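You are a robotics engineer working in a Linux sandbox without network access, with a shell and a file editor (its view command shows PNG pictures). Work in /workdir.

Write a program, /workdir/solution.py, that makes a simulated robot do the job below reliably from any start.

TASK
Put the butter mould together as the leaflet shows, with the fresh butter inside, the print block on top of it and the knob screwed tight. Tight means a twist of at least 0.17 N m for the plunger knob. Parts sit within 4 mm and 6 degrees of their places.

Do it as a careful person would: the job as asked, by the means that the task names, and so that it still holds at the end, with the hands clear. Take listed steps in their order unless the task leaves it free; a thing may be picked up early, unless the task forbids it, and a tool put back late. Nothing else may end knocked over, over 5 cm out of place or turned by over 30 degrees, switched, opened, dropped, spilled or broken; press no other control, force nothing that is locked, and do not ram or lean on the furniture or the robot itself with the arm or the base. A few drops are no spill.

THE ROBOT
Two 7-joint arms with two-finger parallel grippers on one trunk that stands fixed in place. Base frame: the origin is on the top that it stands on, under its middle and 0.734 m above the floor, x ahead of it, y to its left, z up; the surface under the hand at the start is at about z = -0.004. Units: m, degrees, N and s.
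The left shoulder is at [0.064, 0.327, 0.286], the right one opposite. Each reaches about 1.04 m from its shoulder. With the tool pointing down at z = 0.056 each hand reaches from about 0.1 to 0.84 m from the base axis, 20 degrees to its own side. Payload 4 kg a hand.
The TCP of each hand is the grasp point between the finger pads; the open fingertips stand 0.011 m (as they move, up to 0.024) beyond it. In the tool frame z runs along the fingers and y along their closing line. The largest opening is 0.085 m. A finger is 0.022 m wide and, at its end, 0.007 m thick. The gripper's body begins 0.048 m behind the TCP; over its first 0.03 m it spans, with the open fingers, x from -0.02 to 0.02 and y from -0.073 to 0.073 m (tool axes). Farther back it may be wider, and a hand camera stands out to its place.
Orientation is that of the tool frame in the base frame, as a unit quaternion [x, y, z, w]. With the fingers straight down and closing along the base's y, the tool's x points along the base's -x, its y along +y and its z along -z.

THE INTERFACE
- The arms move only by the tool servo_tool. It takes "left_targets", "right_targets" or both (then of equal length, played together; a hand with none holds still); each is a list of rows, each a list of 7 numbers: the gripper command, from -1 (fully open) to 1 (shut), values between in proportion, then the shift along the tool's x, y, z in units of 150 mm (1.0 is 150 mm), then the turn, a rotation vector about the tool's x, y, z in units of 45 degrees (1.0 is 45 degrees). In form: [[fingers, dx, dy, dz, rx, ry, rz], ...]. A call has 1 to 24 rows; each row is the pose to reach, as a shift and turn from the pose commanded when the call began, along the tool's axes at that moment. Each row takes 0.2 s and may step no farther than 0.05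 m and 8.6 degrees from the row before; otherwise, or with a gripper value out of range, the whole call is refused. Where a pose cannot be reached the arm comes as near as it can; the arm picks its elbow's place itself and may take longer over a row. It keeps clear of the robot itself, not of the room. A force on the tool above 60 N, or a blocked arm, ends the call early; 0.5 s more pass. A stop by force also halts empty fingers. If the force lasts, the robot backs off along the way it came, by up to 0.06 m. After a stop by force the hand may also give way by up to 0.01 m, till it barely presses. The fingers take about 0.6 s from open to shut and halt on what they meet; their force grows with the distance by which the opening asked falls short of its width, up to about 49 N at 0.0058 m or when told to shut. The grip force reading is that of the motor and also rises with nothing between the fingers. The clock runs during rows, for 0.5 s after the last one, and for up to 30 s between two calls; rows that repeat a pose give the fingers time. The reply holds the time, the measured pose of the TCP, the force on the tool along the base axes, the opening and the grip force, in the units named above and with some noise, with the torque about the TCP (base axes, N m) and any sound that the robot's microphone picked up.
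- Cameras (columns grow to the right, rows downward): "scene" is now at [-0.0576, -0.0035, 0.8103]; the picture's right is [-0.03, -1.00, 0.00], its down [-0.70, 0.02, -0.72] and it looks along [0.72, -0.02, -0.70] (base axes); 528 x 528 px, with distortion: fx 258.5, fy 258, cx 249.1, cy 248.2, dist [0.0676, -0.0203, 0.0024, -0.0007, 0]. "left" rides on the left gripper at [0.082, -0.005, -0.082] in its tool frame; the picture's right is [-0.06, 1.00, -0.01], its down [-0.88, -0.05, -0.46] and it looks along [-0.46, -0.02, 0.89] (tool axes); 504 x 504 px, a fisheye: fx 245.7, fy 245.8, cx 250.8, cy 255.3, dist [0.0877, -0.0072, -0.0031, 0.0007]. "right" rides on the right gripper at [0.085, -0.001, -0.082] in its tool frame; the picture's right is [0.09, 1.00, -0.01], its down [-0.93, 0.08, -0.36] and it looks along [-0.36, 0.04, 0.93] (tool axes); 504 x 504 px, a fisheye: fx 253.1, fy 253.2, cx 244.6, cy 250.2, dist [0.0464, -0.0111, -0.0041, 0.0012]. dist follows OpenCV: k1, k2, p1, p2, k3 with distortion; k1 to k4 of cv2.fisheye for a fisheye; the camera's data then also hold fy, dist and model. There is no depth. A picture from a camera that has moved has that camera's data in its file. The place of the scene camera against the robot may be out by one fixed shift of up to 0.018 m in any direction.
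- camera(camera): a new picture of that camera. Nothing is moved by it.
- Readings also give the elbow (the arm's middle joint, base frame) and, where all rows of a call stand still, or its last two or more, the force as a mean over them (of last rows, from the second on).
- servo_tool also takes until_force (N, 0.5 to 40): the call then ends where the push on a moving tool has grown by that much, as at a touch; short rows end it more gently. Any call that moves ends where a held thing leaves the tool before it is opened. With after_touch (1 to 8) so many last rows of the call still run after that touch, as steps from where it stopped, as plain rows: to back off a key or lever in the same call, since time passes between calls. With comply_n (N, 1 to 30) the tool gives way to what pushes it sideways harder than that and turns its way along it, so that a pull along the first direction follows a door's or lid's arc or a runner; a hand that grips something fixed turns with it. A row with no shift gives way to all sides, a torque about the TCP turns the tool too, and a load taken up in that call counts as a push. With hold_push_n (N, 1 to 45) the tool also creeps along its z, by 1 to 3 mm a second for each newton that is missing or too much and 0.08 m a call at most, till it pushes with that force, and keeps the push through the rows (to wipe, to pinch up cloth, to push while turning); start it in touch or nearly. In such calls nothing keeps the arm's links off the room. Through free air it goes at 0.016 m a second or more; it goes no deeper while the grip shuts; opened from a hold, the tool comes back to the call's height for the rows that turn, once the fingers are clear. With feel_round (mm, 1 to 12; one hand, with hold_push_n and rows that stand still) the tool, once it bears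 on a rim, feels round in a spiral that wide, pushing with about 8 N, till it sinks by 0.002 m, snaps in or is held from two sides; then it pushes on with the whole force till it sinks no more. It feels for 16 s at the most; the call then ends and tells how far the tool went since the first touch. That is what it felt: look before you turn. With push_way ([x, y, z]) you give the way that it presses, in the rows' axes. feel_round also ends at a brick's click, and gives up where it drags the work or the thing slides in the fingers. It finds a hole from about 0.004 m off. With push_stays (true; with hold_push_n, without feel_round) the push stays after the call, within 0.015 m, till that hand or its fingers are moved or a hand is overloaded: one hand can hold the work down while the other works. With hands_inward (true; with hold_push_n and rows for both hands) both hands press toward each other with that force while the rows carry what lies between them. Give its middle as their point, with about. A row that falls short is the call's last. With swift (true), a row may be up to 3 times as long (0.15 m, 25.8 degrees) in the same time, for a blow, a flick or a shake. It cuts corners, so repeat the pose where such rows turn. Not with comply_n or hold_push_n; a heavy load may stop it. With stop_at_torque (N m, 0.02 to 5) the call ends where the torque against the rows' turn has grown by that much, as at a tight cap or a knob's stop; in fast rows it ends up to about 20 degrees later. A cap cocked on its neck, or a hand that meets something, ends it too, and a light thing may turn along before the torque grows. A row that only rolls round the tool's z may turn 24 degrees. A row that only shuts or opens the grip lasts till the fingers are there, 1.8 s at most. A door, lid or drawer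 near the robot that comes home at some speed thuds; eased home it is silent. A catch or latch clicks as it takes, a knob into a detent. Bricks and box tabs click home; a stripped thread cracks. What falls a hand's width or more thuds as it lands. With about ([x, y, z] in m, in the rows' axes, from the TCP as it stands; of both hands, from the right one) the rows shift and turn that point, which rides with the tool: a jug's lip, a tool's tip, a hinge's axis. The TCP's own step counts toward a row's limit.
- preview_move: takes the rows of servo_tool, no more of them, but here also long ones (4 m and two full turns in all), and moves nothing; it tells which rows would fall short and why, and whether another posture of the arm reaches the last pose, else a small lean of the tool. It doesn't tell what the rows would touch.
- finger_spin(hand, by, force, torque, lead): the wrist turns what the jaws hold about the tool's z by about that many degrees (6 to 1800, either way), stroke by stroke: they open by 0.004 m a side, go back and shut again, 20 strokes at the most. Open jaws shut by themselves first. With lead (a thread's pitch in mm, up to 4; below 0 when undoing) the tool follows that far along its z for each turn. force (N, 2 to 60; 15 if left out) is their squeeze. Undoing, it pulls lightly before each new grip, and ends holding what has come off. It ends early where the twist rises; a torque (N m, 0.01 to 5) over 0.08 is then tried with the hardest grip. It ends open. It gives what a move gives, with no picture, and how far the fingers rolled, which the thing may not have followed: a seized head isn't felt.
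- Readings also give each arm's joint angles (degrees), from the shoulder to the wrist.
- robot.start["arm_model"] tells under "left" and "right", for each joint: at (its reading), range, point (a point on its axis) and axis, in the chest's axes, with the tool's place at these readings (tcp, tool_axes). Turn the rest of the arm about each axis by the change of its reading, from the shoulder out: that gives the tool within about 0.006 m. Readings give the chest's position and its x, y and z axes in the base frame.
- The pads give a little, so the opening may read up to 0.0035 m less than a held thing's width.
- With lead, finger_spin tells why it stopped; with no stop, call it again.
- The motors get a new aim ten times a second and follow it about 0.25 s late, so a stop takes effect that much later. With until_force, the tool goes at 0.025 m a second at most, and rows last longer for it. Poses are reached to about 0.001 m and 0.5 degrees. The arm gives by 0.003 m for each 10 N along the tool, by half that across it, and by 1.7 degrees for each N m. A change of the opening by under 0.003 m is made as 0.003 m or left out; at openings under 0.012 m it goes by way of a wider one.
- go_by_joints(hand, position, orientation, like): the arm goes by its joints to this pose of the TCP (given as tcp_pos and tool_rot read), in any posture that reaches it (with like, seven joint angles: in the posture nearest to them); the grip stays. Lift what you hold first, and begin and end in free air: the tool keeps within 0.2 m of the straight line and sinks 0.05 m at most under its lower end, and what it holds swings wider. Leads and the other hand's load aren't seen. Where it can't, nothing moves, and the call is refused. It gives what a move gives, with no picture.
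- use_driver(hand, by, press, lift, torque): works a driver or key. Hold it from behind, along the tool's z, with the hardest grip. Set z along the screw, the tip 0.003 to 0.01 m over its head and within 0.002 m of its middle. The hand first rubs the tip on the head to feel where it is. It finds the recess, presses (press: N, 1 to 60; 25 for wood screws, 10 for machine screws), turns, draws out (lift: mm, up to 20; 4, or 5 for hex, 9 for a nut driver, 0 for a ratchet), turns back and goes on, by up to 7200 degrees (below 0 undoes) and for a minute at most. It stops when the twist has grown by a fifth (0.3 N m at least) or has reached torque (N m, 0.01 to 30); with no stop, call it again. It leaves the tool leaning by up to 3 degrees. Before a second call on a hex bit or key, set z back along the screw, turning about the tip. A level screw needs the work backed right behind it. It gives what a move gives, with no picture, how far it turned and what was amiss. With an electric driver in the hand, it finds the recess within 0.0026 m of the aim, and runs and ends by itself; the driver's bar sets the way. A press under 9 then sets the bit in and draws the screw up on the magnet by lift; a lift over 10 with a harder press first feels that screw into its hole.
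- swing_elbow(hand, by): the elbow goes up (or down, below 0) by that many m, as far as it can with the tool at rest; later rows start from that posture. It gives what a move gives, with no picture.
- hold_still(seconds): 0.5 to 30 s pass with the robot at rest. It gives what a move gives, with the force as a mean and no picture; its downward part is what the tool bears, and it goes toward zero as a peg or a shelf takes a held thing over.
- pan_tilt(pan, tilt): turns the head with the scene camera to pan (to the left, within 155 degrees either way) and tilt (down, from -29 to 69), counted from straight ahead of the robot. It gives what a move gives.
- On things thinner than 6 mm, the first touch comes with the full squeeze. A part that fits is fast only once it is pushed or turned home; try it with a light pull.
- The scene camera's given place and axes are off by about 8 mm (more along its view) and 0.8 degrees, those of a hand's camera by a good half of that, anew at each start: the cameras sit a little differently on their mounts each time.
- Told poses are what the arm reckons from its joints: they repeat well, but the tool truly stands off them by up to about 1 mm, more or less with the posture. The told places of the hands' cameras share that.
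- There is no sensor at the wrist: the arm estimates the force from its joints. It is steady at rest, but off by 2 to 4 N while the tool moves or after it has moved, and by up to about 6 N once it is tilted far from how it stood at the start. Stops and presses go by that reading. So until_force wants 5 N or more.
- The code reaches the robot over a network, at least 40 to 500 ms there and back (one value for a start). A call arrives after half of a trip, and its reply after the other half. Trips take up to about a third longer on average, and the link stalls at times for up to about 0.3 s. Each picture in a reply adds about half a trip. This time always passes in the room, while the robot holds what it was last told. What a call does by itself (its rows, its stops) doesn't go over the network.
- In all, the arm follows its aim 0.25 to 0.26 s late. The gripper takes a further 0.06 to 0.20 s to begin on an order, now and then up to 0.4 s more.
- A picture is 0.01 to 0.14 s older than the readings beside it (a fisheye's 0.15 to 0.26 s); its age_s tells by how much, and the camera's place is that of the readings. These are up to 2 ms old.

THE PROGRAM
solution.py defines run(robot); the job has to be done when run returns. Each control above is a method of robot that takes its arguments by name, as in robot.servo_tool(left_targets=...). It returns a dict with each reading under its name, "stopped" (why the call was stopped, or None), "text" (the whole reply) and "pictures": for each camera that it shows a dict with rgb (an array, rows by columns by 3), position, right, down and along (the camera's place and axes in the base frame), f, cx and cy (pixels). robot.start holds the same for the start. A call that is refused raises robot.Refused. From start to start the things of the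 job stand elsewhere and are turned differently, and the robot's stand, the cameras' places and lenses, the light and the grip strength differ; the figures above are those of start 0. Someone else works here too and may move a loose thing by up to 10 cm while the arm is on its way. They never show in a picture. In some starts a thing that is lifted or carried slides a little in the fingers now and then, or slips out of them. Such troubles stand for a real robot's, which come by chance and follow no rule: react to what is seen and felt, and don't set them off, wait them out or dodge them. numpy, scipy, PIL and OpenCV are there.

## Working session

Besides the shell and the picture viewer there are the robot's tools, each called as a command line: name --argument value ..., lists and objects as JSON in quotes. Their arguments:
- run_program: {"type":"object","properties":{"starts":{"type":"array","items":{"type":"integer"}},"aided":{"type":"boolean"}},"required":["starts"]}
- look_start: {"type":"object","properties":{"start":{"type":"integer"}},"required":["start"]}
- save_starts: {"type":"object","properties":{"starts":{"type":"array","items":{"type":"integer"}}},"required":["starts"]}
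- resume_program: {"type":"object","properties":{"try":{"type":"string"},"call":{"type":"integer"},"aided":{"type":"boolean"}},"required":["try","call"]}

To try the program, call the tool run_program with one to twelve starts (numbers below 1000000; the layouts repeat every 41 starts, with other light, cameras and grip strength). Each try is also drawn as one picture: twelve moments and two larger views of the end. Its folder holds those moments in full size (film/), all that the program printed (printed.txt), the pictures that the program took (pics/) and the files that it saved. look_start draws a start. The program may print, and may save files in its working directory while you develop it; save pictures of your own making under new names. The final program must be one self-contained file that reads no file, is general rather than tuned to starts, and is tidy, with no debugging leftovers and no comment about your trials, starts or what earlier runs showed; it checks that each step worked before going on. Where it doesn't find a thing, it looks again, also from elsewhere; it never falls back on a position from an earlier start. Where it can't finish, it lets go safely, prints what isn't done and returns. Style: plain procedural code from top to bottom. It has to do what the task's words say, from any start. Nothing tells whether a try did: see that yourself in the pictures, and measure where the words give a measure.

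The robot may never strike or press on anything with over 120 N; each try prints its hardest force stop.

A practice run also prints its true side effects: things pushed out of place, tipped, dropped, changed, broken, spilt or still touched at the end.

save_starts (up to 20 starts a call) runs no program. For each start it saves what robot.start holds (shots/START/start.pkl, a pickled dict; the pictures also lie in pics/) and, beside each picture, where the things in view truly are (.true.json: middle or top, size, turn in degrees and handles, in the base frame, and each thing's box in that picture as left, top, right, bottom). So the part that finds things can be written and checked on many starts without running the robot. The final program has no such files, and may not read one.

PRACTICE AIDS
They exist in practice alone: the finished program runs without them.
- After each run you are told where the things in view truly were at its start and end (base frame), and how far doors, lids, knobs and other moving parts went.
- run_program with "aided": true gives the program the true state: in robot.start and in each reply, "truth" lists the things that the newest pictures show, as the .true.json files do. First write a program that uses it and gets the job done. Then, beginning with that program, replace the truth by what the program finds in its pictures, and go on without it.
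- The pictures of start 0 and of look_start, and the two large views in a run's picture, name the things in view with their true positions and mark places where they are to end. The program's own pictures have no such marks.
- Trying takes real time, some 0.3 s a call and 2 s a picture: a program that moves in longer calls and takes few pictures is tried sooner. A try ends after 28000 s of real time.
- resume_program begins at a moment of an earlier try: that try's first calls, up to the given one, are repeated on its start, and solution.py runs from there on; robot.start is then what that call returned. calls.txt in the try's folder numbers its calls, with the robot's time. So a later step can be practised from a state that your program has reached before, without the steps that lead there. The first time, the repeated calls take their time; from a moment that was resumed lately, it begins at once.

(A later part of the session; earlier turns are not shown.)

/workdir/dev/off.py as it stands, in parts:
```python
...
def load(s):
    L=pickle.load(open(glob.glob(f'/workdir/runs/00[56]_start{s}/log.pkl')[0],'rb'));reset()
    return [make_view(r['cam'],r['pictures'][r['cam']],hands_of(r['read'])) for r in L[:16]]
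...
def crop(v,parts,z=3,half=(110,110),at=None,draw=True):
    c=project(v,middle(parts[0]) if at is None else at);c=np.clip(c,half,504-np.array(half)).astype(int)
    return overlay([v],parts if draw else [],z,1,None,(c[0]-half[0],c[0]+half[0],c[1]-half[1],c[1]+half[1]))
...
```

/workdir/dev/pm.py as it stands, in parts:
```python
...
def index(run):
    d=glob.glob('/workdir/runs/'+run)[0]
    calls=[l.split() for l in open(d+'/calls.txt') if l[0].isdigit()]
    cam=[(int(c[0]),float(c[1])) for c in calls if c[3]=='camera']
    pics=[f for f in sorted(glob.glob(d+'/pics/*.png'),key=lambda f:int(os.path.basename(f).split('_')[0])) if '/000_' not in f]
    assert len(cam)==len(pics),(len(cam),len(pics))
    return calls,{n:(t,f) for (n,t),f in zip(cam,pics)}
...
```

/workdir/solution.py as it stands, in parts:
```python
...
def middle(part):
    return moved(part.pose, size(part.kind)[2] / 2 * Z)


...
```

run_program --starts '[355,406,448,522,597,641,700,751,798,853,910,983]'

```text
start 355: the program ran to its end; ended at 1208 s after 510 calls; force stops 0; side effects: none; picture: runs/068_start355/film.png
truly, at the start (base frame, m): mould base middle [0.436, 0.047, 0.021], turned 50.0 degrees; long mould side middle [0.236, -0.133, 0.039], turned 50.0 degrees; short mould end middle [0.36, -0.146, 0.033], turned 50.0 degrees; yoke middle [0.38, -0.193, 0.021], turned -124.0 degrees; long mould side middle [0.594, 0.266, 0.039], turned 53.0 degrees; short mould end middle [0.611, 0.132, 0.033], turned -133.0 degrees; yoke middle [0.627, 0.24, 0.021], turned 124.0 degrees; block of fresh butter middle [0.522, -0.092, 0.026], turned -44.0 degrees; print block middle [0.576, -0.015, 0.026], turned 77.0 degrees; plunger knob middle [0.666, 0.11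, 0.025], turned -124.0 degrees; butter mould leaflet middle [0.225, 0.197, 0.127], turned 54.0 degrees; black work board middle [0.481, 0.009, 0.006], turned 50.0 degrees
truly, at the end (base frame, m): mould base middle [0.437, 0.046, 0.021], turned 50.0 degrees; long mould side middle [0.412, 0.067, 0.056], turned -130.0 degrees; short mould end middle [0.402, 0.004, 0.062], turned 50.0 degrees; yoke middle [0.39, -0.01, 0.082], turned -130.0 degrees; long mould side middle [0.462, 0.025, 0.056], turned 50.0 degrees; short mould end middle [0.472, 0.088, 0.062], turned -130.0 degrees; yoke middle [0.484, 0.103, 0.082], turned 50.0 degrees; print block middle [0.437, 0.045, 0.095], turned -130.0 degrees; plunger knob middle [0.437, 0.045, 0.121], turned -40.0 degrees
Setback: the board could not be touched at the chosen spot.
The mould is together and the knob is tight.

start 406: the program ran to its end; ended at 1207 s after 513 calls; force stops 0; side effects: none; picture: runs/068_start406/film.png
truly, at the start (base frame, m): mould base middle [0.417, 0.081, 0.02], turned 49.0 degrees; long mould side middle [0.224, -0.084, 0.036], turned 49.0 degrees; short mould end middle [0.34, -0.099, 0.031], turned 49.0 degrees; yoke middle [0.305, -0.249, 0.02], turned -60.0 degrees; long mould side middle [0.554, 0.294, 0.036], turned 49.0 degrees; short mould end middle [0.584, 0.181, 0.031], turned -131.0 degrees; yoke middle [0.67, 0.177, 0.02], turned 8.0 degrees; block of fresh butter middle [0.577, 0.029, 0.024], turned -20.0 degrees; print block middle [0.412, -0.166, 0.024], turned -153.0 degrees; plunger knob middle [0.645, 0.097, 0.023], turned 133.0 degrees; butter mould leaflet middle [0.257, 0.283, 0.127], turned 58.0 degrees; black work board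 middle [0.459, 0.044, 0.006], turned 49.0 degrees
truly, at the end (base frame, m): mould base middle [0.419, 0.08, 0.02], turned 49.0 degrees; long mould side middle [0.442, 0.059, 0.053], turned 49.0 degrees; short mould end middle [0.385, 0.041, 0.059], turned -132.0 degrees; yoke middle [0.373, 0.027, 0.077], turned 49.0 degrees; long mould side middle [0.396, 0.1, 0.053], turned -131.0 degrees; short mould end middle [0.453, 0.118, 0.059], turned -132.0 degrees; yoke middle [0.465, 0.132, 0.077], turned 49.0 degrees; print block middle [0.419, 0.079, 0.089], turned -133.0 degrees; plunger knob middle [0.419, 0.079, 0.114], turned -175.0 degrees; butter mould leaflet middle [0.257, 0.283, 0.127], turned 58.0 degrees
Setback: the yoke slipped out of the fingers.
The mould is together and the knob is tight.

start 448: the program ran to its end; ended at 894 s after 451 calls; force stops 0; side effects: none; picture: runs/068_start448/film.png
truly, at the start (base frame, m): mould base middle [0.452, 0.061, 0.022], turned 47.0 degrees; long mould side middle [0.251, -0.098, 0.039], turned 47.0 degrees; short mould end middle [0.368, -0.118, 0.033], turned 47.0 degrees; yoke middle [0.431, -0.197, 0.022], turned -111.0 degrees; long mould side middle [0.597, 0.271, 0.039], turned 47.0 degrees; short mould end middle [0.624, 0.156, 0.033], turned -133.0 degrees; yoke middle [0.575, 0.293, 0.022], turned 138.0 degrees; block of fresh butter middle [0.588, 0.037, 0.027], turned 66.0 degrees; print block middle [0.53, -0.14, 0.027], turned -104.0 degrees; plunger knob middle [0.737, 0.077, 0.025], turned -119.0 degrees; black work board middle [0.493, 0.022, 0.008], turned 47.0 degrees; butter mould leaflet middle [0.266, 0.218, 0.129], turned 44.0 degrees
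truly, at the end (base frame, m): mould base middle [0.454, 0.06, 0.022], turned 47.0 degrees; long mould side middle [0.476, 0.038, 0.056], turned 47.0 degrees; short mould end middle [0.418, 0.022, 0.061], turned 46.0 degrees; yoke middle [0.405, 0.009, 0.08], turned -133.0 degrees; long mould side middle [0.432, 0.081, 0.056], turned -133.0 degrees; short mould end middle [0.49, 0.098, 0.061], turned -134.0 degrees; yoke middle [0.502, 0.111, 0.08], turned 47.0 degrees; print block middle [0.454, 0.059, 0.092], turned -133.0 degrees; plunger knob middle [0.454, 0.059, 0.117], turned 162.0 degrees; butter mould leaflet middle [0.266, 0.218, 0.129], turned 44.0 degrees
The mould is together and the knob is tight.

start 522: the program ran to its end; ended at 1026 s after 460 calls; force stops 0; side effects: none; picture: runs/068_start522/film.png
truly, at the start (base frame, m): mould base middle [0.448, 0.034, 0.019], turned 43.0 degrees; long mould side middle [0.222, -0.12, 0.037], turned 43.0 degrees; short mould end middle [0.345, -0.15, 0.031], turned 43.0 degrees; yoke middle [0.329, -0.279, 0.019], turned -74.0 degrees; long mould side middle [0.619, 0.246, 0.037], turned 43.0 degrees; short mould end middle [0.623, 0.111, 0.031], turned -140.0 degrees; yoke middle [0.748, 0.099, 0.019], turned -16.0 degrees; block of fresh butter middle [0.455, -0.209, 0.024], turned 16.0 degrees; print block middle [0.613, -0.043, 0.024], turned 2.0 degrees; plunger knob middle [0.662, 0.143, 0.023], turned -18.0 degrees; butter mould leaflet middle [0.28, 0.235, 0.125], turned 48.0 degrees; black work board middle [0.488, -0.01, 0.004], turned 43.0 degrees
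truly, at the end (base frame, m): mould base middle [0.45, 0.032, 0.019], turned 43.0 degrees; long mould side middle [0.472, 0.008, 0.055], turned 42.0 degrees; short mould end middle [0.409, -0.005, 0.061], turned -138.0 degrees; yoke middle [0.394, -0.018, 0.081], turned -138.0 degrees; long mould side middle [0.427, 0.057, 0.055], turned -138.0 degrees; short mould end middle [0.491, 0.07, 0.061], turned -138.0 degrees; yoke middle [0.505, 0.083, 0.081], turned 42.0 degrees; print block middle [0.45, 0.033, 0.094], turned 41.0 degrees; plunger knob middle [0.45, 0.033, 0.121], turned -146.0 degrees; butter mould leaflet middle [0.28, 0.235, 0.125], turned 48.0 degrees
The mould is together and the knob is tight.

start 597: the program ran to its end; ended at 984 s after 491 calls; force stops 0; side effects: none; picture: runs/068_start597/film.png
truly, at the start (base frame, m): mould base middle [0.452, 0.057, 0.024], turned 93.0 degrees; long mould side middle [0.427, -0.215, 0.042], turned 93.0 degrees; short mould end middle [0.528, -0.139, 0.036], turned -87.0 degrees; yoke middle [0.511, -0.236, 0.024], turned 27.0 degrees; long mould side middle [0.397, 0.324, 0.042], turned 93.0 degrees; short mould end middle [0.505, 0.26, 0.036], turned -87.0 degrees; yoke middle [0.47, 0.399, 0.024], turned 162.0 degrees; block of fresh butter middle [0.65, -0.141, 0.029], turned 8.0 degrees; print block middle [0.676, 0.073, 0.029], turned -28.0 degrees; plunger knob middle [0.63, 0.276, 0.027], turned -89.0 degrees; butter mould leaflet middle [0.199, 0.057, 0.13], turned 94.0 degrees; black work board middle [0.511, 0.06, 0.009], turned 93.0 degrees
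truly, at the end (base frame, m): mould base middle [0.452, 0.056, 0.024], turned 93.0 degrees; long mould side middle [0.485, 0.057, 0.06], turned 93.0 degrees; short mould end middle [0.455, 0.0, 0.066], turned -88.0 degrees; yoke middle [0.456, -0.019, 0.086], turned 93.0 degrees; long mould side middle [0.42, 0.055, 0.06], turned -87.0 degrees; short mould end middle [0.449, 0.111, 0.066], turned -88.0 degrees; yoke middle [0.448, 0.13, 0.086], turned 93.0 degrees; print block middle [0.452, 0.056, 0.099], turned -86.0 degrees; plunger knob middle [0.452, 0.056, 0.125], turned 76.0 degrees
Setback: the end slipped out of the fingers.
The mould is together and the knob is tight.

start 641: the program ran to its end; ended at 875 s after 441 calls; force stops 0; side effects: none; picture: runs/068_start641/film.png
truly, at the start (base frame, m): mould base middle [0.497, 0.009, 0.021], turned 94.0 degrees; long mould side middle [0.475, -0.262, 0.039], turned -86.0 degrees; short mould end middle [0.574, -0.186, 0.033], turned -86.0 degrees; yoke middle [0.689, -0.184, 0.021], turned -37.0 degrees; long mould side middle [0.414, 0.29, 0.039], turned 95.0 degrees; short mould end middle [0.548, 0.211, 0.033], turned -86.0 degrees; yoke middle [0.487, 0.313, 0.021], turned 175.0 degrees; block of fresh butter middle [0.704, 0.056, 0.026], turned 21.0 degrees; print block middle [0.702, -0.07, 0.026], turned 58.0 degrees; plunger knob middle [0.656, 0.199, 0.024], turned -178.0 degrees; butter mould leaflet middle [0.239, 0.052, 0.127], turned 90.0 degrees; black work board middle [0.556, 0.013, 0.006], turned 94.0 degrees
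truly, at the end (base frame, m): mould base middle [0.498, 0.008, 0.021], turned 94.0 degrees; long mould side middle [0.531, 0.009, 0.057], turned 94.0 degrees; short mould end middle [0.502, -0.048, 0.063], turned -87.0 degrees; yoke middle [0.503, -0.067, 0.083], turned -86.0 degrees; long mould side middle [0.465, 0.006, 0.057], turned -86.0 degrees; short mould end middle [0.494, 0.063, 0.063], turned -87.0 degrees; yoke middle [0.494, 0.082, 0.083], turned 94.0 degrees; print block middle [0.498, 0.008, 0.096], turned 93.0 degrees; plunger knob middle [0.498, 0.008, 0.122], turned 107.0 degrees
The mould is together and the knob is tight.

start 700: the program ran to its end; ended at 1242 s after 561 calls; force stops 0; side effects: none; picture: runs/068_start700/film.png
truly, at the start (base frame, m): mould base middle [0.425, 0.04, 0.026], turned 45.0 degrees; long mould side middle [0.214, -0.115, 0.043], turned 45.0 degrees; short mould end middle [0.333, -0.139, 0.037], turned 45.0 degrees; yoke middle [0.177, -0.05, 0.021], turned 49.0 degrees; long mould side middle [0.582, 0.25, 0.043], turned 45.0 degrees; short mould end middle [0.606, 0.131, 0.037], turned -135.0 degrees; yoke middle [0.78, 0.216, 0.026], turned -118.0 degrees; block of fresh butter middle [0.363, -0.27, 0.031], turned 59.0 degrees; print block middle [0.559, -0.12, 0.031], turned 33.0 degrees; plunger knob middle [0.593, 0.21, 0.029], turned 42.0 degrees; butter mould leaflet middle [0.307, 0.255, 0.133], turned 47.0 degrees; black work board middle [0.466, -0.001, 0.011], turned 45.0 degrees
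truly, at the end (base frame, m): mould base middle [0.427, 0.039, 0.026], turned 45.0 degrees; long mould side middle [0.449, 0.017, 0.06], turned 44.0 degrees; short mould end middle [0.389, 0.002, 0.066], turned -136.0 degrees; yoke middle [0.375, -0.011, 0.085], turned 44.0 degrees; long mould side middle [0.405, 0.062, 0.06], turned -136.0 degrees; short mould end middle [0.465, 0.077, 0.066], turned -136.0 degrees; yoke middle [0.478, 0.089, 0.085], turned -136.0 degrees; print block middle [0.427, 0.039, 0.098], turned 44.0 degrees; plunger knob middle [0.427, 0.039, 0.123], turned -125.0 degrees; butter mould leaflet middle [0.307, 0.255, 0.133], turned 47.0 degrees
Setback: the side slipped out of the fingers.
Setback: the print block slipped out of the fingers.
Setback: the knob slipped out of the fingers.
The mould is together and the knob is tight.

start 751: the program ran to its end; ended at 880 s after 443 calls; force stops 0; side effects: none; picture: runs/068_start751/film.png
truly, at the start (base frame, m): mould base middle [0.437, 0.035, 0.022], turned 43.0 degrees; long mould side middle [0.22, -0.117, 0.04], turned 43.0 degrees; short mould end middle [0.339, -0.144, 0.034], turned 43.0 degrees; yoke middle [0.382, -0.283, 0.022], turned -54.0 degrees; long mould side middle [0.602, 0.243, 0.04], turned 43.0 degrees; short mould end middle [0.622, 0.122, 0.034], turned -137.0 degrees; yoke middle [0.707, 0.267, 0.022], turned -49.0 degrees; block of fresh butter middle [0.293, -0.213, 0.027], turned -151.0 degrees; print block middle [0.632, -0.039, 0.027], turned 20.0 degrees; plunger knob middle [0.754, 0.054, 0.026], turned 100.0 degrees; butter mould leaflet middle [0.285, 0.226, 0.129], turned 45.0 degrees; black work board middle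 [0.477, -0.008, 0.008], turned 43.0 degrees
truly, at the end (base frame, m): mould base middle [0.439, 0.034, 0.022], turned 43.0 degrees; long mould side middle [0.46, 0.01, 0.057], turned 43.0 degrees; short mould end middle [0.399, -0.003, 0.063], turned -137.0 degrees; yoke middle [0.385, -0.016, 0.083], turned 43.0 degrees; long mould side middle [0.417, 0.057, 0.057], turned -137.0 degrees; short mould end middle [0.478, 0.071, 0.063], turned -137.0 degrees; yoke middle [0.492, 0.083, 0.083], turned -137.0 degrees; print block middle [0.438, 0.033, 0.095], turned 42.0 degrees; plunger knob middle [0.438, 0.033, 0.121], turned -97.0 degrees; butter mould leaflet middle [0.285, 0.226, 0.129], turned 45.0 degrees
The mould is together and the knob is tight.

start 798: the program ran to its end; ended at 966 s after 466 calls; force stops 0; side effects: none; picture: runs/068_start798/film.png
truly, at the start (base frame, m): mould base middle [0.489, -0.002, 0.022], turned 93.0 degrees; long mould side middle [0.465, -0.272, 0.039], turned 93.0 degrees; short mould end middle [0.565, -0.197, 0.033], turned 93.0 degrees; yoke middle [0.408, -0.319, 0.016], turned 155.0 degrees; long mould side middle [0.434, 0.262, 0.039], turned 93.0 degrees; short mould end middle [0.542, 0.199, 0.033], turned 92.0 degrees; yoke middle [0.608, 0.314, 0.022], turned -78.0 degrees; block of fresh butter middle [0.675, -0.053, 0.027], turned -165.0 degrees; print block middle [0.706, 0.17, 0.027], turned -86.0 degrees; plunger knob middle [0.682, 0.248, 0.025], turned -31.0 degrees; butter mould leaflet middle [0.246, 0.038, 0.127], turned 97.0 degrees; black work board middle [0.548, 0.001, 0.007], turned 93.0 degrees
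truly, at the end (base frame, m): mould base middle [0.49, -0.004, 0.022], turned 93.0 degrees; long mould side middle [0.457, -0.005, 0.057], turned -87.0 degrees; short mould end middle [0.493, -0.059, 0.063], turned 92.0 degrees; yoke middle [0.486, 0.071, 0.083], turned -87.0 degrees; long mould side middle [0.523, -0.002, 0.057], turned 93.0 degrees; short mould end middle [0.487, 0.051, 0.063], turned 93.0 degrees; yoke middle [0.494, -0.078, 0.083], turned -87.0 degrees; print block middle [0.49, -0.004, 0.096], turned -85.0 degrees; plunger knob middle [0.49, -0.004, 0.122], turned 26.0 degrees
Setback: the end slipped out of the fingers.
The mould is together and the knob is tight.

start 853: the program ran to its end; ended at 882 s after 439 calls; force stops 0; side effects: none; picture: runs/068_start853/film.png
truly, at the start (base frame, m): mould base middle [0.474, 0.053, 0.02], turned 93.0 degrees; long mould side middle [0.451, -0.199, 0.036], turned 93.0 degrees; short mould end middle [0.545, -0.129, 0.031], turned 93.0 degrees; yoke middle [0.545, -0.241, 0.02], turned -162.0 degrees; long mould side middle [0.395, 0.31, 0.036], turned 87.0 degrees; short mould end middle [0.524, 0.241, 0.031], turned -87.0 degrees; yoke middle [0.514, 0.375, 0.02], turned -112.0 degrees; block of fresh butter middle [0.643, -0.117, 0.024], turned -18.0 degrees; print block middle [0.644, 0.002, 0.024], turned -120.0 degrees; plunger knob middle [0.606, 0.304, 0.023], turned 22.0 degrees; butter mould leaflet middle [0.205, 0.042, 0.127], turned 89.0 degrees; black work board middle [0.53, 0.056, 0.006], turned 93.0 degrees
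truly, at the end (base frame, m): mould base middle [0.475, 0.052, 0.02], turned 93.0 degrees; long mould side middle [0.506, 0.053, 0.053], turned 93.0 degrees; short mould end middle [0.478, 0.001, 0.059], turned 92.0 degrees; yoke middle [0.478, -0.017, 0.077], turned -87.0 degrees; long mould side middle [0.445, 0.051, 0.053], turned -87.0 degrees; short mould end middle [0.473, 0.103, 0.059], turned -88.0 degrees; yoke middle [0.471, 0.121, 0.077], turned -87.0 degrees; print block middle [0.475, 0.052, 0.089], turned -87.0 degrees; plunger knob middle [0.475, 0.052, 0.114], turned 140.0 degrees
The mould is together and the knob is tight.

start 910: the program ran to its end; ended at 960 s after 481 calls; force stops 0; side effects: none; picture: runs/068_start910/film.png
truly, at the start (base frame, m): mould base middle [0.414, 0.074, 0.025], turned 46.0 degrees; long mould side middle [0.201, -0.092, 0.043], turned 46.0 degrees; short mould end middle [0.324, -0.114, 0.037], turned 46.0 degrees; yoke middle [0.294, -0.278, 0.025], turned -27.0 degrees; long mould side middle [0.557, 0.314, 0.043], turned 51.0 degrees; short mould end middle [0.598, 0.173, 0.037], turned 47.0 degrees; yoke middle [0.722, 0.269, 0.025], turned -88.0 degrees; block of fresh butter middle [0.537, -0.056, 0.03], turned -109.0 degrees; print block middle [0.622, 0.007, 0.03], turned -91.0 degrees; plunger knob middle [0.669, 0.143, 0.028], turned -87.0 degrees; black work board middle [0.457, 0.033, 0.01], turned 46.0 degrees
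truly, at the end (base frame, m): mould base middle [0.415, 0.074, 0.025], turned 46.0 degrees; long mould side middle [0.439, 0.051, 0.06], turned 46.0 degrees; short mould end middle [0.377, 0.034, 0.066], turned -133.0 degrees; yoke middle [0.467, 0.127, 0.086], turned 46.0 degrees; long mould side middle [0.392, 0.096, 0.06], turned -134.0 degrees; short mould end middle [0.454, 0.113, 0.066], turned 46.0 degrees; yoke middle [0.364, 0.019, 0.086], turned -134.0 degrees; print block middle [0.415, 0.074, 0.099], turned 47.0 degrees; plunger knob middle [0.415, 0.074, 0.125], turned -162.0 degrees; butter mould leaflet middle [0.232, 0.236, 0.131], turned 44.0 degrees
Setback: the end slipped out of the fingers.
The mould is together and the knob is tight.

start 983: the program ran to its end; ended at 999 s after 465 calls; force stops 0; side effects: none; picture: runs/068_start983/film.png
truly, at the start (base frame, m): mould base middle [0.437, 0.089, 0.023], turned 49.0 degrees; long mould side middle [0.243, -0.077, 0.04], turned 49.0 degrees; short mould end middle [0.36, -0.092, 0.034], turned 49.0 degrees; yoke middle [0.332, -0.207, 0.023], turned -121.0 degrees; long mould side middle [0.574, 0.304, 0.04], turned 49.0 degrees; short mould end middle [0.605, 0.19, 0.034], turned -131.0 degrees; yoke middle [0.787, 0.254, 0.023], turned -113.0 degrees; block of fresh butter middle [0.494, -0.093, 0.028], turned 36.0 degrees; print block middle [0.602, -0.011, 0.028], turned -178.0 degrees; plunger knob middle [0.705, 0.147, 0.026], turned -46.0 degrees; black work board middle [0.479, 0.052, 0.009], turned 49.0 degrees; butter mould leaflet middle [0.237, 0.219, 0.13], turned 48.0 degrees
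truly, at the end (base frame, m): mould base middle [0.438, 0.089, 0.023], turned 49.0 degrees; long mould side middle [0.461, 0.068, 0.057], turned 49.0 degrees; short mould end middle [0.404, 0.049, 0.062], turned 49.0 degrees; yoke middle [0.391, 0.036, 0.081], turned -131.0 degrees; long mould side middle [0.415, 0.108, 0.057], turned -131.0 degrees; short mould end middle [0.472, 0.127, 0.062], turned -131.0 degrees; yoke middle [0.484, 0.141, 0.081], turned -131.0 degrees; print block middle [0.438, 0.088, 0.093], turned -131.0 degrees; plunger knob middle [0.438, 0.088, 0.118], turned -172.0 degrees; butter mould leaflet middle [0.237, 0.219, 0.13], turned 48.0 degrees
Setback: the end slipped out of the fingers.
The mould is together and the knob is tight.
```

```bash
cd /workdir && cat dev/t58.py | cut -c1-250; cat dev/t59.py; ls runs/068_start355; tail -25 runs/068_start355/calls.txt | cut -c1-220
```

```text
import numpy as np
E = {
211: "0.451 0.038 0.02 41|s 0.471 0.014 0.054 41|e 0.411 0.003 0.06 -139|y 0.397 -0.009 0.079 41|s 0.43 0.061 0.054 -139|e 0.49 0.071 0.06 -139|y 0.504 0.084 0.079 41|p 0.45 0.037 0.091 41|k 0.45 0.037 0.116 41",
3517: "0.422 0.012 0.017 50|s 0.398 0.033 0.052 -130|e 0.388 -0.03 0.058 50|y 0.376 -0.044 0.077 -130|s 0.447 -0.009 0.052 50|e 0.457 0.053 0.058 -130|y 0.469 0.067 0.077 50|p 0.422 0.011 0.089 -129|k 0.422 0.011 0.115 50",
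9042: "0.423 0.038 0.021 51|s 0.447 0.018 0.055 51|e 0.39 -0.003 0.061 50|y 0.378 -0.017 0.08 51|s 0.399 0.058 0.055 -129|e 0.457 0.079 0.061 -130|y 0.469 0.093 0.08 -129|p 0.424 0.038 0.092 49|k 0.424 0.038 0.118 51",
15873: "0.45 0.038 0.02 41|s 0.471 0.014 0.054 41|e 0.411 0.004 0.06 -140|y 0.397 -0.008 0.079 41|s 0.431 0.062 0.054 -139|e 0.49 0.072 0.06 -140|y 0.504 0.084 0.079 41|p 0.451 0.038 0.091 39|k 0.451 0.038 0.116 41",
40219: "0.421 0.009 0.023 45|s 0.398 0.031 0.058 -135|e 0.382 -0.03 0.063 45|y 0.368 -0.043 0.083 45|s 0.443 -0.015 0.058 45|e 0.458 0.046 0.063 -135|y 0.472 0.06 0.083 45|p 0.42 0.007 0.095 45|k 0.42 0.007 0.121 45",
128456: "0.427 0.039 0.026 45|s 0.449 0.016 0.06 44|e 0.389 0.002 0.066 -136|y 0.375 -0.011 0.085 44|s 0.405 0.062 0.06 -136|e 0.465 0.076 0.066 -136|y 0.478 0.09 0.085 -136|p 0.426 0.039 0.098 44|k 0.426 0.039 0.123 45",
250007: "0.45 0.033 0.019 43|s 0.471 0.008 0.055 42|e 0.409 -0.004 0.061 -138|y 0.394 -0.017 0.081 42|s 0.428 0.058 0.055 -138|e 0.491 0.07 0.061 -139|y 0.505 0.084 0.081 42|p 0.45 0.033 0.094 43|k 0.45 0.033 0.121 43",
476311: "0.489 -0.035 0.025 85|s 0.521 -0.039 0.061 85|e 0.484 -0.09 0.067 85|y 0.483 -0.109 0.086 -94|s 0.456 -0.033 0.061 -95|e 0.493 0.019 0.067 -95|y 0.495 0.037 0.086 -94|p 0.489 -0.037 0.099 -95|k 0.489 -0.037 0.125 85",
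633090: "0.423 0.048 0.024 42|s 0.444 0.023 0.059 41|e 0.382 0.012 0.065 -139|y 0.368 0.0 0.085 -139|s 0.402 0.073 0.059 -139|e 0.464 0.084 0.065 40|y 0.478 0.097 0.085 -139|p 0.423 0.048 0.097 -139|k 0.423 0.048 0.123 42",
901234: "0.439 0.034 0.022 43|s 0.46 0.01 0.057 43|e 0.399 -0.003 0.063 -138|y 0.386 -0.016 0.083 43|s 0.417 0.058 0.057 -137|e 0.478 0.071 0.063 -138|y 0.492 0.084 0.083 -137|p 0.438 0.034 0.095 43|k 0.438 0.034 0.121 43",
}
NOM = dict(s=(0,33,51-15), e=(55,0,57-15), y=(75,0,76-15), p=(0,0,90-15), k=(0,0,116.5-15))
for s, t in E.items():
    rows = t.split("|"); b = np.array(rows[0].split(), float); a = np.radians(b[3])
    R = np.array([[np.cos(a), np.sin(a), 0], [-np.sin(a), np.cos(a), 0], [0, 0, 1]])
    P, N, A = [], [], []
    for r in rows[1:]:
        k, *v = r.split(); v = np.array(v, float); p = R @ (v[:3] - b[:3]) * 1000
        P.append(p); N.append(np.array(NOM[k]) * np.where(p < 0, -1, 1)); A.append((v[3] - b[3] + 90) % 180 - 90)
    P, N = np.array(P), np.array(N); sc = (P * N).sum() / (N * N).sum()
    print(s, "scale %.3f worst off %.1f mm, worst turn %d deg, knob over block %.0f (seated %.1f)" % (sc, np.linalg.norm(P - sc * N, axis=1).max(), np.abs(A).max(), P[-1, 2] - P[-2, 2], 26.5 * sc))
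import sys, glob, json, os, numpy as np
from PIL import Image, ImageDraw
tiles = []
for d in sorted(glob.glob(sys.argv[1])):
    pics = sorted(glob.glob(d + "/pics/*.png"), key=lambda p: int(os.path.basename(p).split("_")[0]))
    im = Image.open(pics[-2]).convert("RGB").crop((72, 72, 432, 432))
    ImageDraw.Draw(im).text((4, 4), d.split("start")[1], fill=(255, 255, 0))
    tiles.append(im)
W = Image.new("RGB", (360 * 4, 360 * ((len(tiles) + 3) // 4)))
for i, t in enumerate(tiles): W.paste(t, (360 * (i % 4), 360 * (i // 4)))
W.save("/workdir/view/m.png")
calls.txt
film
film.png
pics
printed.txt
solution.py
486 1141.8 s servo_tool
487 1154.2 s finger_spin
488 1155.5 s servo_tool
489 1157.4 s servo_tool
490 1159.0 s servo_tool
491 1160.5 s servo_tool
492 1162.3 s servo_tool
493 1164.3 s servo_tool
494 1166.5 s go_by_joints
495 1168.0 s hold_still
496 1168.4 s camera
497 1169.1 s camera
498 1173.8 s go_by_joints
499 1174.9 s servo_tool
500 1180.9 s go_by_joints
501 1182.4 s hold_still
502 1182.8 s camera
503 1189.2 s go_by_joints
504 1190.7 s hold_still
505 1191.1 s camera
506 1198.5 s go_by_joints
507 1200.0 s hold_still
508 1200.5 s camera
509 1203.4 s servo_tool
510 1207.6 s go_by_joints
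```

```bash
cd /workdir && python3 - <<'E'
t=open('dev/t58.py').read()
new='''import numpy as np
E = {
355: "0.437 0.046 0.021 50|s 0.412 0.067 0.056 -130|e 0.402 0.004 0.062 50|y 0.39 -0.01 0.082 -130|s 0.462 0.025 0.056 50|e 0.472 0.088 0.062 -130|y 0.484 0.103 0.082 50|p 0.437 0.045 0.095 -130|k 0.437 0.045 0.121 50",
406: "0.419 0.08 0.02 49|s 0.442 0.059 0.053 49|e 0.385 0.041 0.059 -132|y 0.373 0.027 0.077 49|s 0.396 0.1 0.053 -131|e 0.453 0.118 0.059 -132|y 0.465 0.132 0.077 49|p 0.419 0.079 0.089 -133|k 0.419 0.079 0.114 49",
448: "0.454 0.06 0.022 47|s 0.476 0.038 0.056 47|e 0.418 0.022 0.061 46|y 0.405 0.009 0.08 -133|s 0.432 0.081 0.056 -133|e 0.49 0.098 0.061 -134|y 0.502 0.111 0.08 47|p 0.454 0.059 0.092 -133|k 0.454 0.059 0.117 47",
522: "0.45 0.032 0.019 43|s 0.472 0.008 0.055 42|e 0.409 -0.005 0.061 -138|y 0.394 -0.018 0.081 -138|s 0.427 0.057 0.055 -138|e 0.491 0.07 0.061 -138|y 0.505 0.083 0.081 42|p 0.45 0.033 0.094 41|k 0.45 0.033 0.121 43",
597: "0.452 0.056 0.024 93|s 0.485 0.057 0.06 93|e 0.455 0.0 0.066 -88|y 0.456 -0.019 0.086 93|s 0.42 0.055 0.06 -87|e 0.449 0.111 0.066 -88|y 0.448 0.13 0.086 93|p 0.452 0.056 0.099 -86|k 0.452 0.056 0.125 93",
641: "0.498 0.008 0.021 94|s 0.531 0.009 0.057 94|e 0.502 -0.048 0.063 -87|y 0.503 -0.067 0.083 -86|s 0.465 0.006 0.057 -86|e 0.494 0.063 0.063 -87|y 0.494 0.082 0.083 94|p 0.498 0.008 0.096 93|k 0.498 0.008 0.122 94",
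700: "0.427 0.039 0.026 45|s 0.449 0.017 0.06 44|e 0.389 0.002 0.066 -136|y 0.375 -0.011 0.085 44|s 0.405 0.062 0.06 -136|e 0.465 0.077 0.066 -136|y 0.478 0.089 0.085 -136|p 0.427 0.039 0.098 44|k 0.427 0.039 0.123 45",
751: "0.439 0.034 0.022 43|s 0.46 0.01 0.057 43|e 0.399 -0.003 0.063 -137|y 0.385 -0.016 0.083 43|s 0.417 0.057 0.057 -137|e 0.478 0.071 0.063 -137|y 0.492 0.083 0.083 -137|p 0.438 0.033 0.095 42|k 0.438 0.033 0.121 43",
798: "0.49 -0.004 0.022 93|s 0.457 -0.005 0.057 -87|e 0.493 -0.059 0.063 92|y 0.486 0.071 0.083 -87|s 0.523 -0.002 0.057 93|e 0.487 0.051 0.063 93|y 0.494 -0.078 0.083 -87|p 0.49 -0.004 0.096 -85|k 0.49 -0.004 0.122 93",
853: "0.475 0.052 0.02 93|s 0.506 0.053 0.053 93|e 0.478 0.001 0.059 92|y 0.478 -0.017 0.077 -87|s 0.445 0.051 0.053 -87|e 0.473 0.103 0.059 -88|y 0.471 0.121 0.077 -87|p 0.475 0.052 0.089 -87|k 0.475 0.052 0.114 93",
910: "0.415 0.074 0.025 46|s 0.439 0.051 0.06 46|e 0.377 0.034 0.066 -133|y 0.467 0.127 0.086 46|s 0.392 0.096 0.06 -134|e 0.454 0.113 0.066 46|y 0.364 0.019 0.086 -134|p 0.415 0.074 0.099 47|k 0.415 0.074 0.125 46",
983: "0.438 0.089 0.023 49|s 0.461 0.068 0.057 49|e 0.404 0.049 0.062 49|y 0.391 0.036 0.081 -131|s 0.415 0.108 0.057 -131|e 0.472 0.127 0.062 -131|y 0.484 0.141 0.081 -131|p 0.438 0.088 0.093 -131|k 0.438 0.088 0.118 49",
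}
# the round knob's turn is entered as the base's: it has no place in angle
'''
open('dev/t71.py','w').write(new+t[t.index('NOM ='):])
E
python3 dev/t71.py; python3 dev/t59.py 'runs/068_*'; for d in runs/068_*; do echo $d $(grep -c finger_spin $d/calls.txt) $(cmp $d/solution.py solution.py && echo same); done
```

```text
355 scale 0.986 worst off 1.2 mm, worst turn 0 deg, knob over block 26 (seated 26.1)
406 scale 0.929 worst off 1.2 mm, worst turn 2 deg, knob over block 25 (seated 24.6)
448 scale 0.940 worst off 1.3 mm, worst turn 1 deg, knob over block 25 (seated 24.9)
522 scale 1.005 worst off 1.8 mm, worst turn 2 deg, knob over block 27 (seated 26.6)
597 scale 1.001 worst off 1.4 mm, worst turn 1 deg, knob over block 26 (seated 26.5)
641 scale 1.002 worst off 1.8 mm, worst turn 1 deg, knob over block 26 (seated 26.5)
700 scale 0.959 worst off 1.5 mm, worst turn 1 deg, knob over block 25 (seated 25.4)
751 scale 0.979 worst off 1.8 mm, worst turn 1 deg, knob over block 26 (seated 25.9)
798 scale 0.991 worst off 1.0 mm, worst turn 2 deg, knob over block 26 (seated 26.3)
853 scale 0.925 worst off 0.9 mm, worst turn 1 deg, knob over block 25 (seated 24.5)
910 scale 0.991 worst off 1.8 mm, worst turn 1 deg, knob over block 26 (seated 26.3)
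983 scale 0.938 worst off 1.4 mm, worst turn 0 deg, knob over block 25 (seated 24.8)
runs/068_start355 16 same
runs/068_start406 14 same
runs/068_start448 17 same
runs/068_start522 17 same
runs/068_start597 13 same
runs/068_start641 15 same
runs/068_start700 13 same
runs/068_start751 13 same
runs/068_start798 14 same
runs/068_start853 13 same
runs/068_start910 12 same
runs/068_start983 13 same
```

View /workdir/view/m.png

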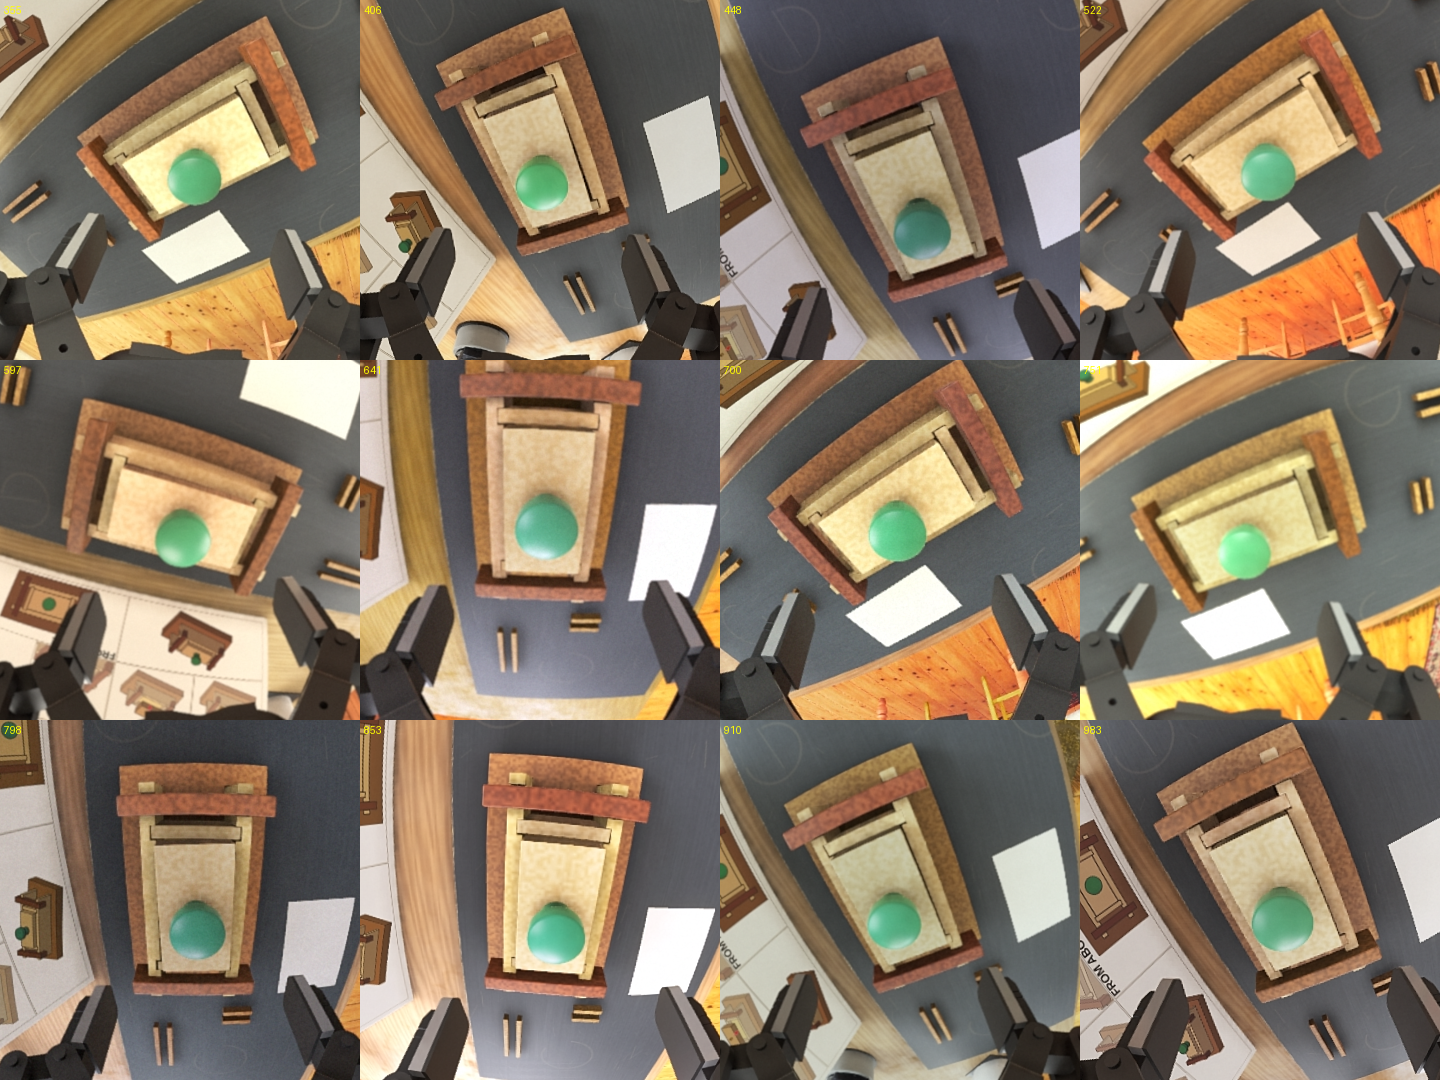

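View /workdir/runs/068_start355/film.png

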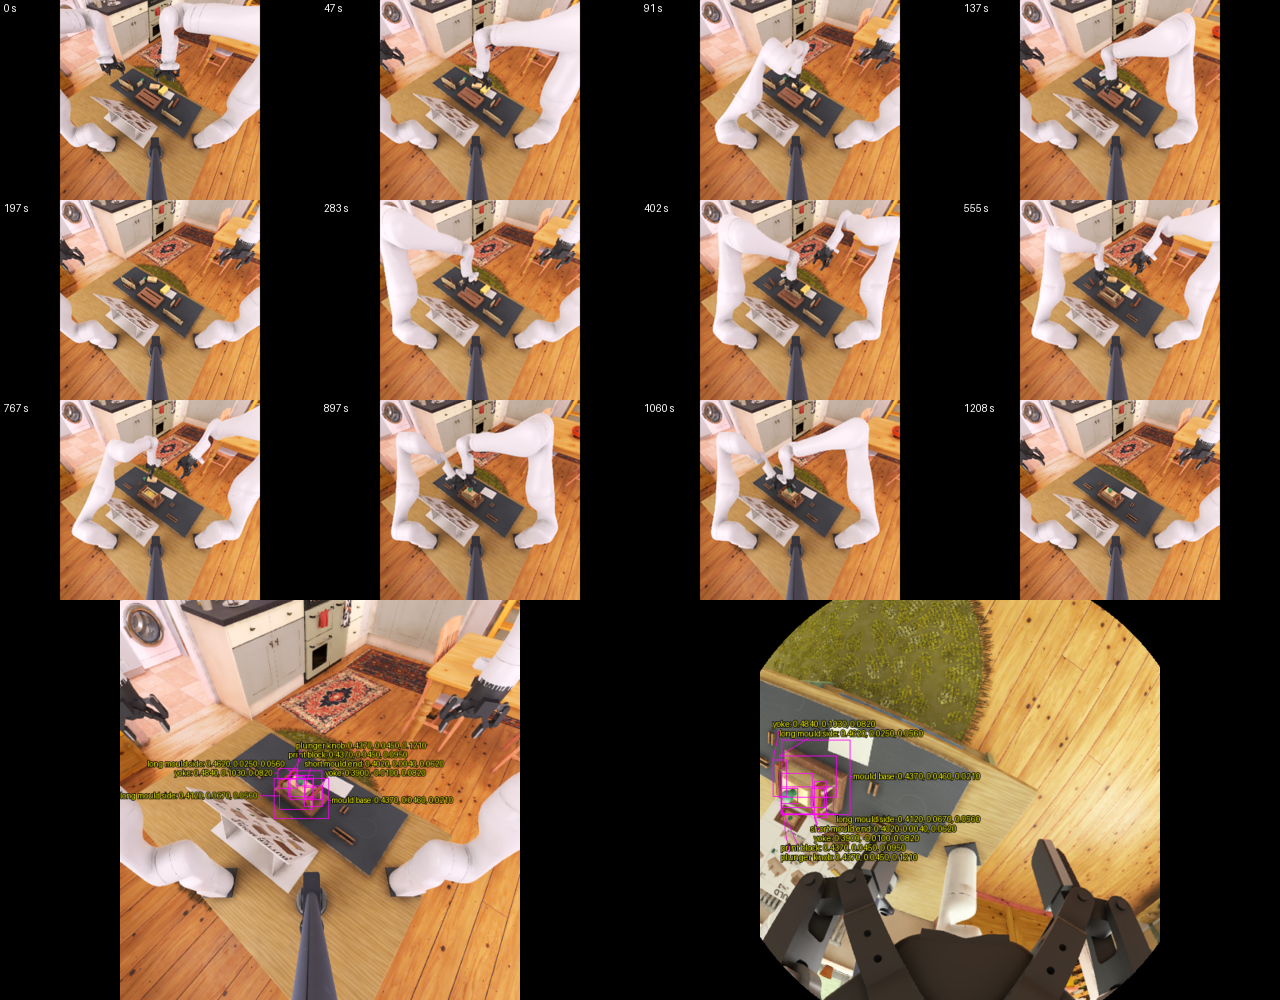

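View /workdir/runs/068_start700/film.png

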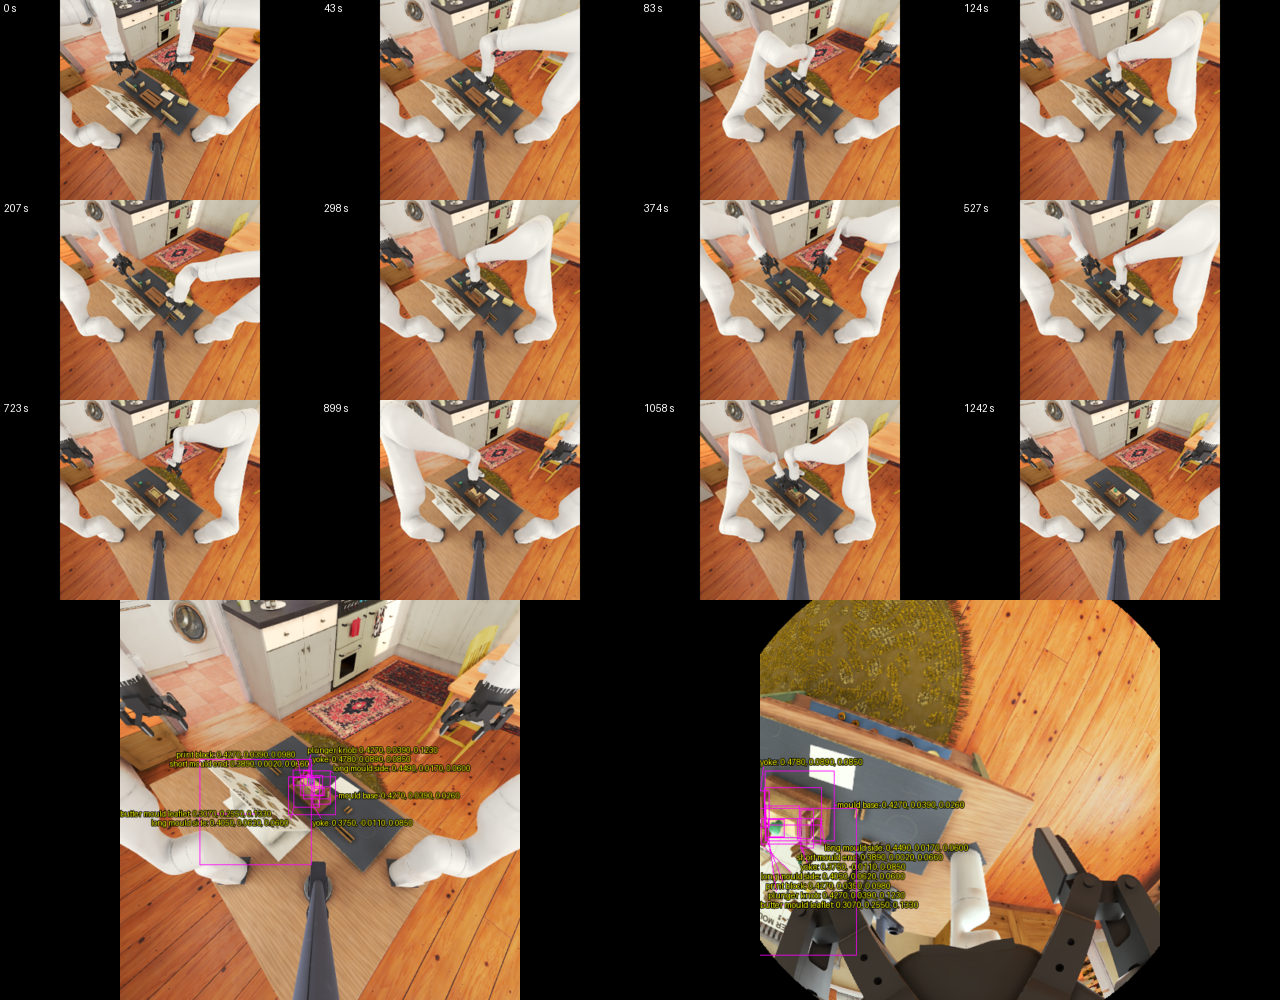

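```bash
cd /workdir && cmp solution.py dev/final_v4.py && echo "solution.py is the tested build" && sed -n 58,78p runs/068_start355/calls.txt | tr '\n' ';' && ls runs/068_start355/pics | sed -n 18,28p | tr '\n' ' ' && cat > dev/t72.py <<'E'
"For each try: the hand picture with most butter yellow at the mould's middle."
import glob, json, os, numpy as np, cv2
from PIL import Image, ImageDraw
exec(open('/workdir/dev/t71.py').read().split('NOM =')[0])
tiles=[]
for s,t in E.items():
    b=np.array(t.split('|')[0].split(),float);p=b[:3]+(0,0,0.053);best=None
    pics=sorted(glob.glob(f'/workdir/runs/068_start{s}/pics/*.png'),key=lambda p:int(os.path.basename(p).split('_')[0]))
    for f in pics:
        if 'scene' in f or not os.path.exists(f[:-3]+'json'):continue
        c=json.load(open(f[:-3]+'json'));d=p-c['position'];r=np.linalg.norm(d)
        if -d[2]/r<0.7:continue
        q=np.array([c['right'],c['down'],c['along']])@d;a=np.arctan2(np.hypot(*q[:2]),q[2])
        u,v=(c['f']*a*q[:2]/np.hypot(*q[:2])+(c['cx'],c['cy'])).astype(int)
        if not(60<u<444 and 60<v<444):continue
        im=Image.open(f).convert('RGB');w=np.asarray(im,float)[v-20:v+20,u-20:u+20]+10
        sc=((np.log(w[...,1]/w[...,2])-1.5*np.abs(np.log(w[...,0]/w[...,1])))*(w[...,1]>130)).mean()
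        if best is None or sc>best[0]:best=sc,im.crop((u-150,v-150,u+150,v+150)),f
    ImageDraw.Draw(best[1]).text((4,4),f"{s} {os.path.basename(best[2])}",fill=(255,0,255));tiles.append(best[1])
W=Image.new('RGB',(1200,900))
for i,t in enumerate(tiles):W.paste(t,(300*(i%4),300*(i//4)))
W.save('/workdir/view/butter068.png')
E
python3 dev/t72.py
```

```text
solution.py is the tested build
58 151.3 s go_by_joints;59 152.7 s hold_still;60 153.2 s camera;61 171.9 s go_by_joints;62 173.7 s servo_tool;63 175.1 s hold_still;64 175.5 s camera;65 179.1 s servo_tool;66 180.7 s hold_still;67 181.1 s camera;68 183.4 s servo_tool;69 185.2 s servo_tool;70 188.6 s servo_tool;71 192.2 s go_by_joints;72 193.6 s pan_tilt;73 195.0 s hold_still;74 195.5 s camera;75 196.1 s camera;76 196.7 s camera;77 202.9 s go_by_joints;78 204.3 s hold_still;023_right.png 027_right.json 027_right.png 033_left.json 033_left.png 036_left.json 036_left.png 040_left.json 040_left.png 044_left.json 044_left.png 
```

```bash
cd /workdir && python3 - <<'E'
from PIL import Image
W=Image.new('RGB',(1008,504))
for i,n in enumerate(('064','067')): W.paste(Image.open(f'runs/068_start355/pics/{n}_right.png').convert('RGB'),(504*i,0))
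W.save('view/touch355.png')
E
```

```text
Traceback (most recent call last):
  File "<stdin>", line 3, in <module>
FileNotFoundError: [Errno 2] No such file or directory: 'runs/068_start355/pics/064_right.png'
```

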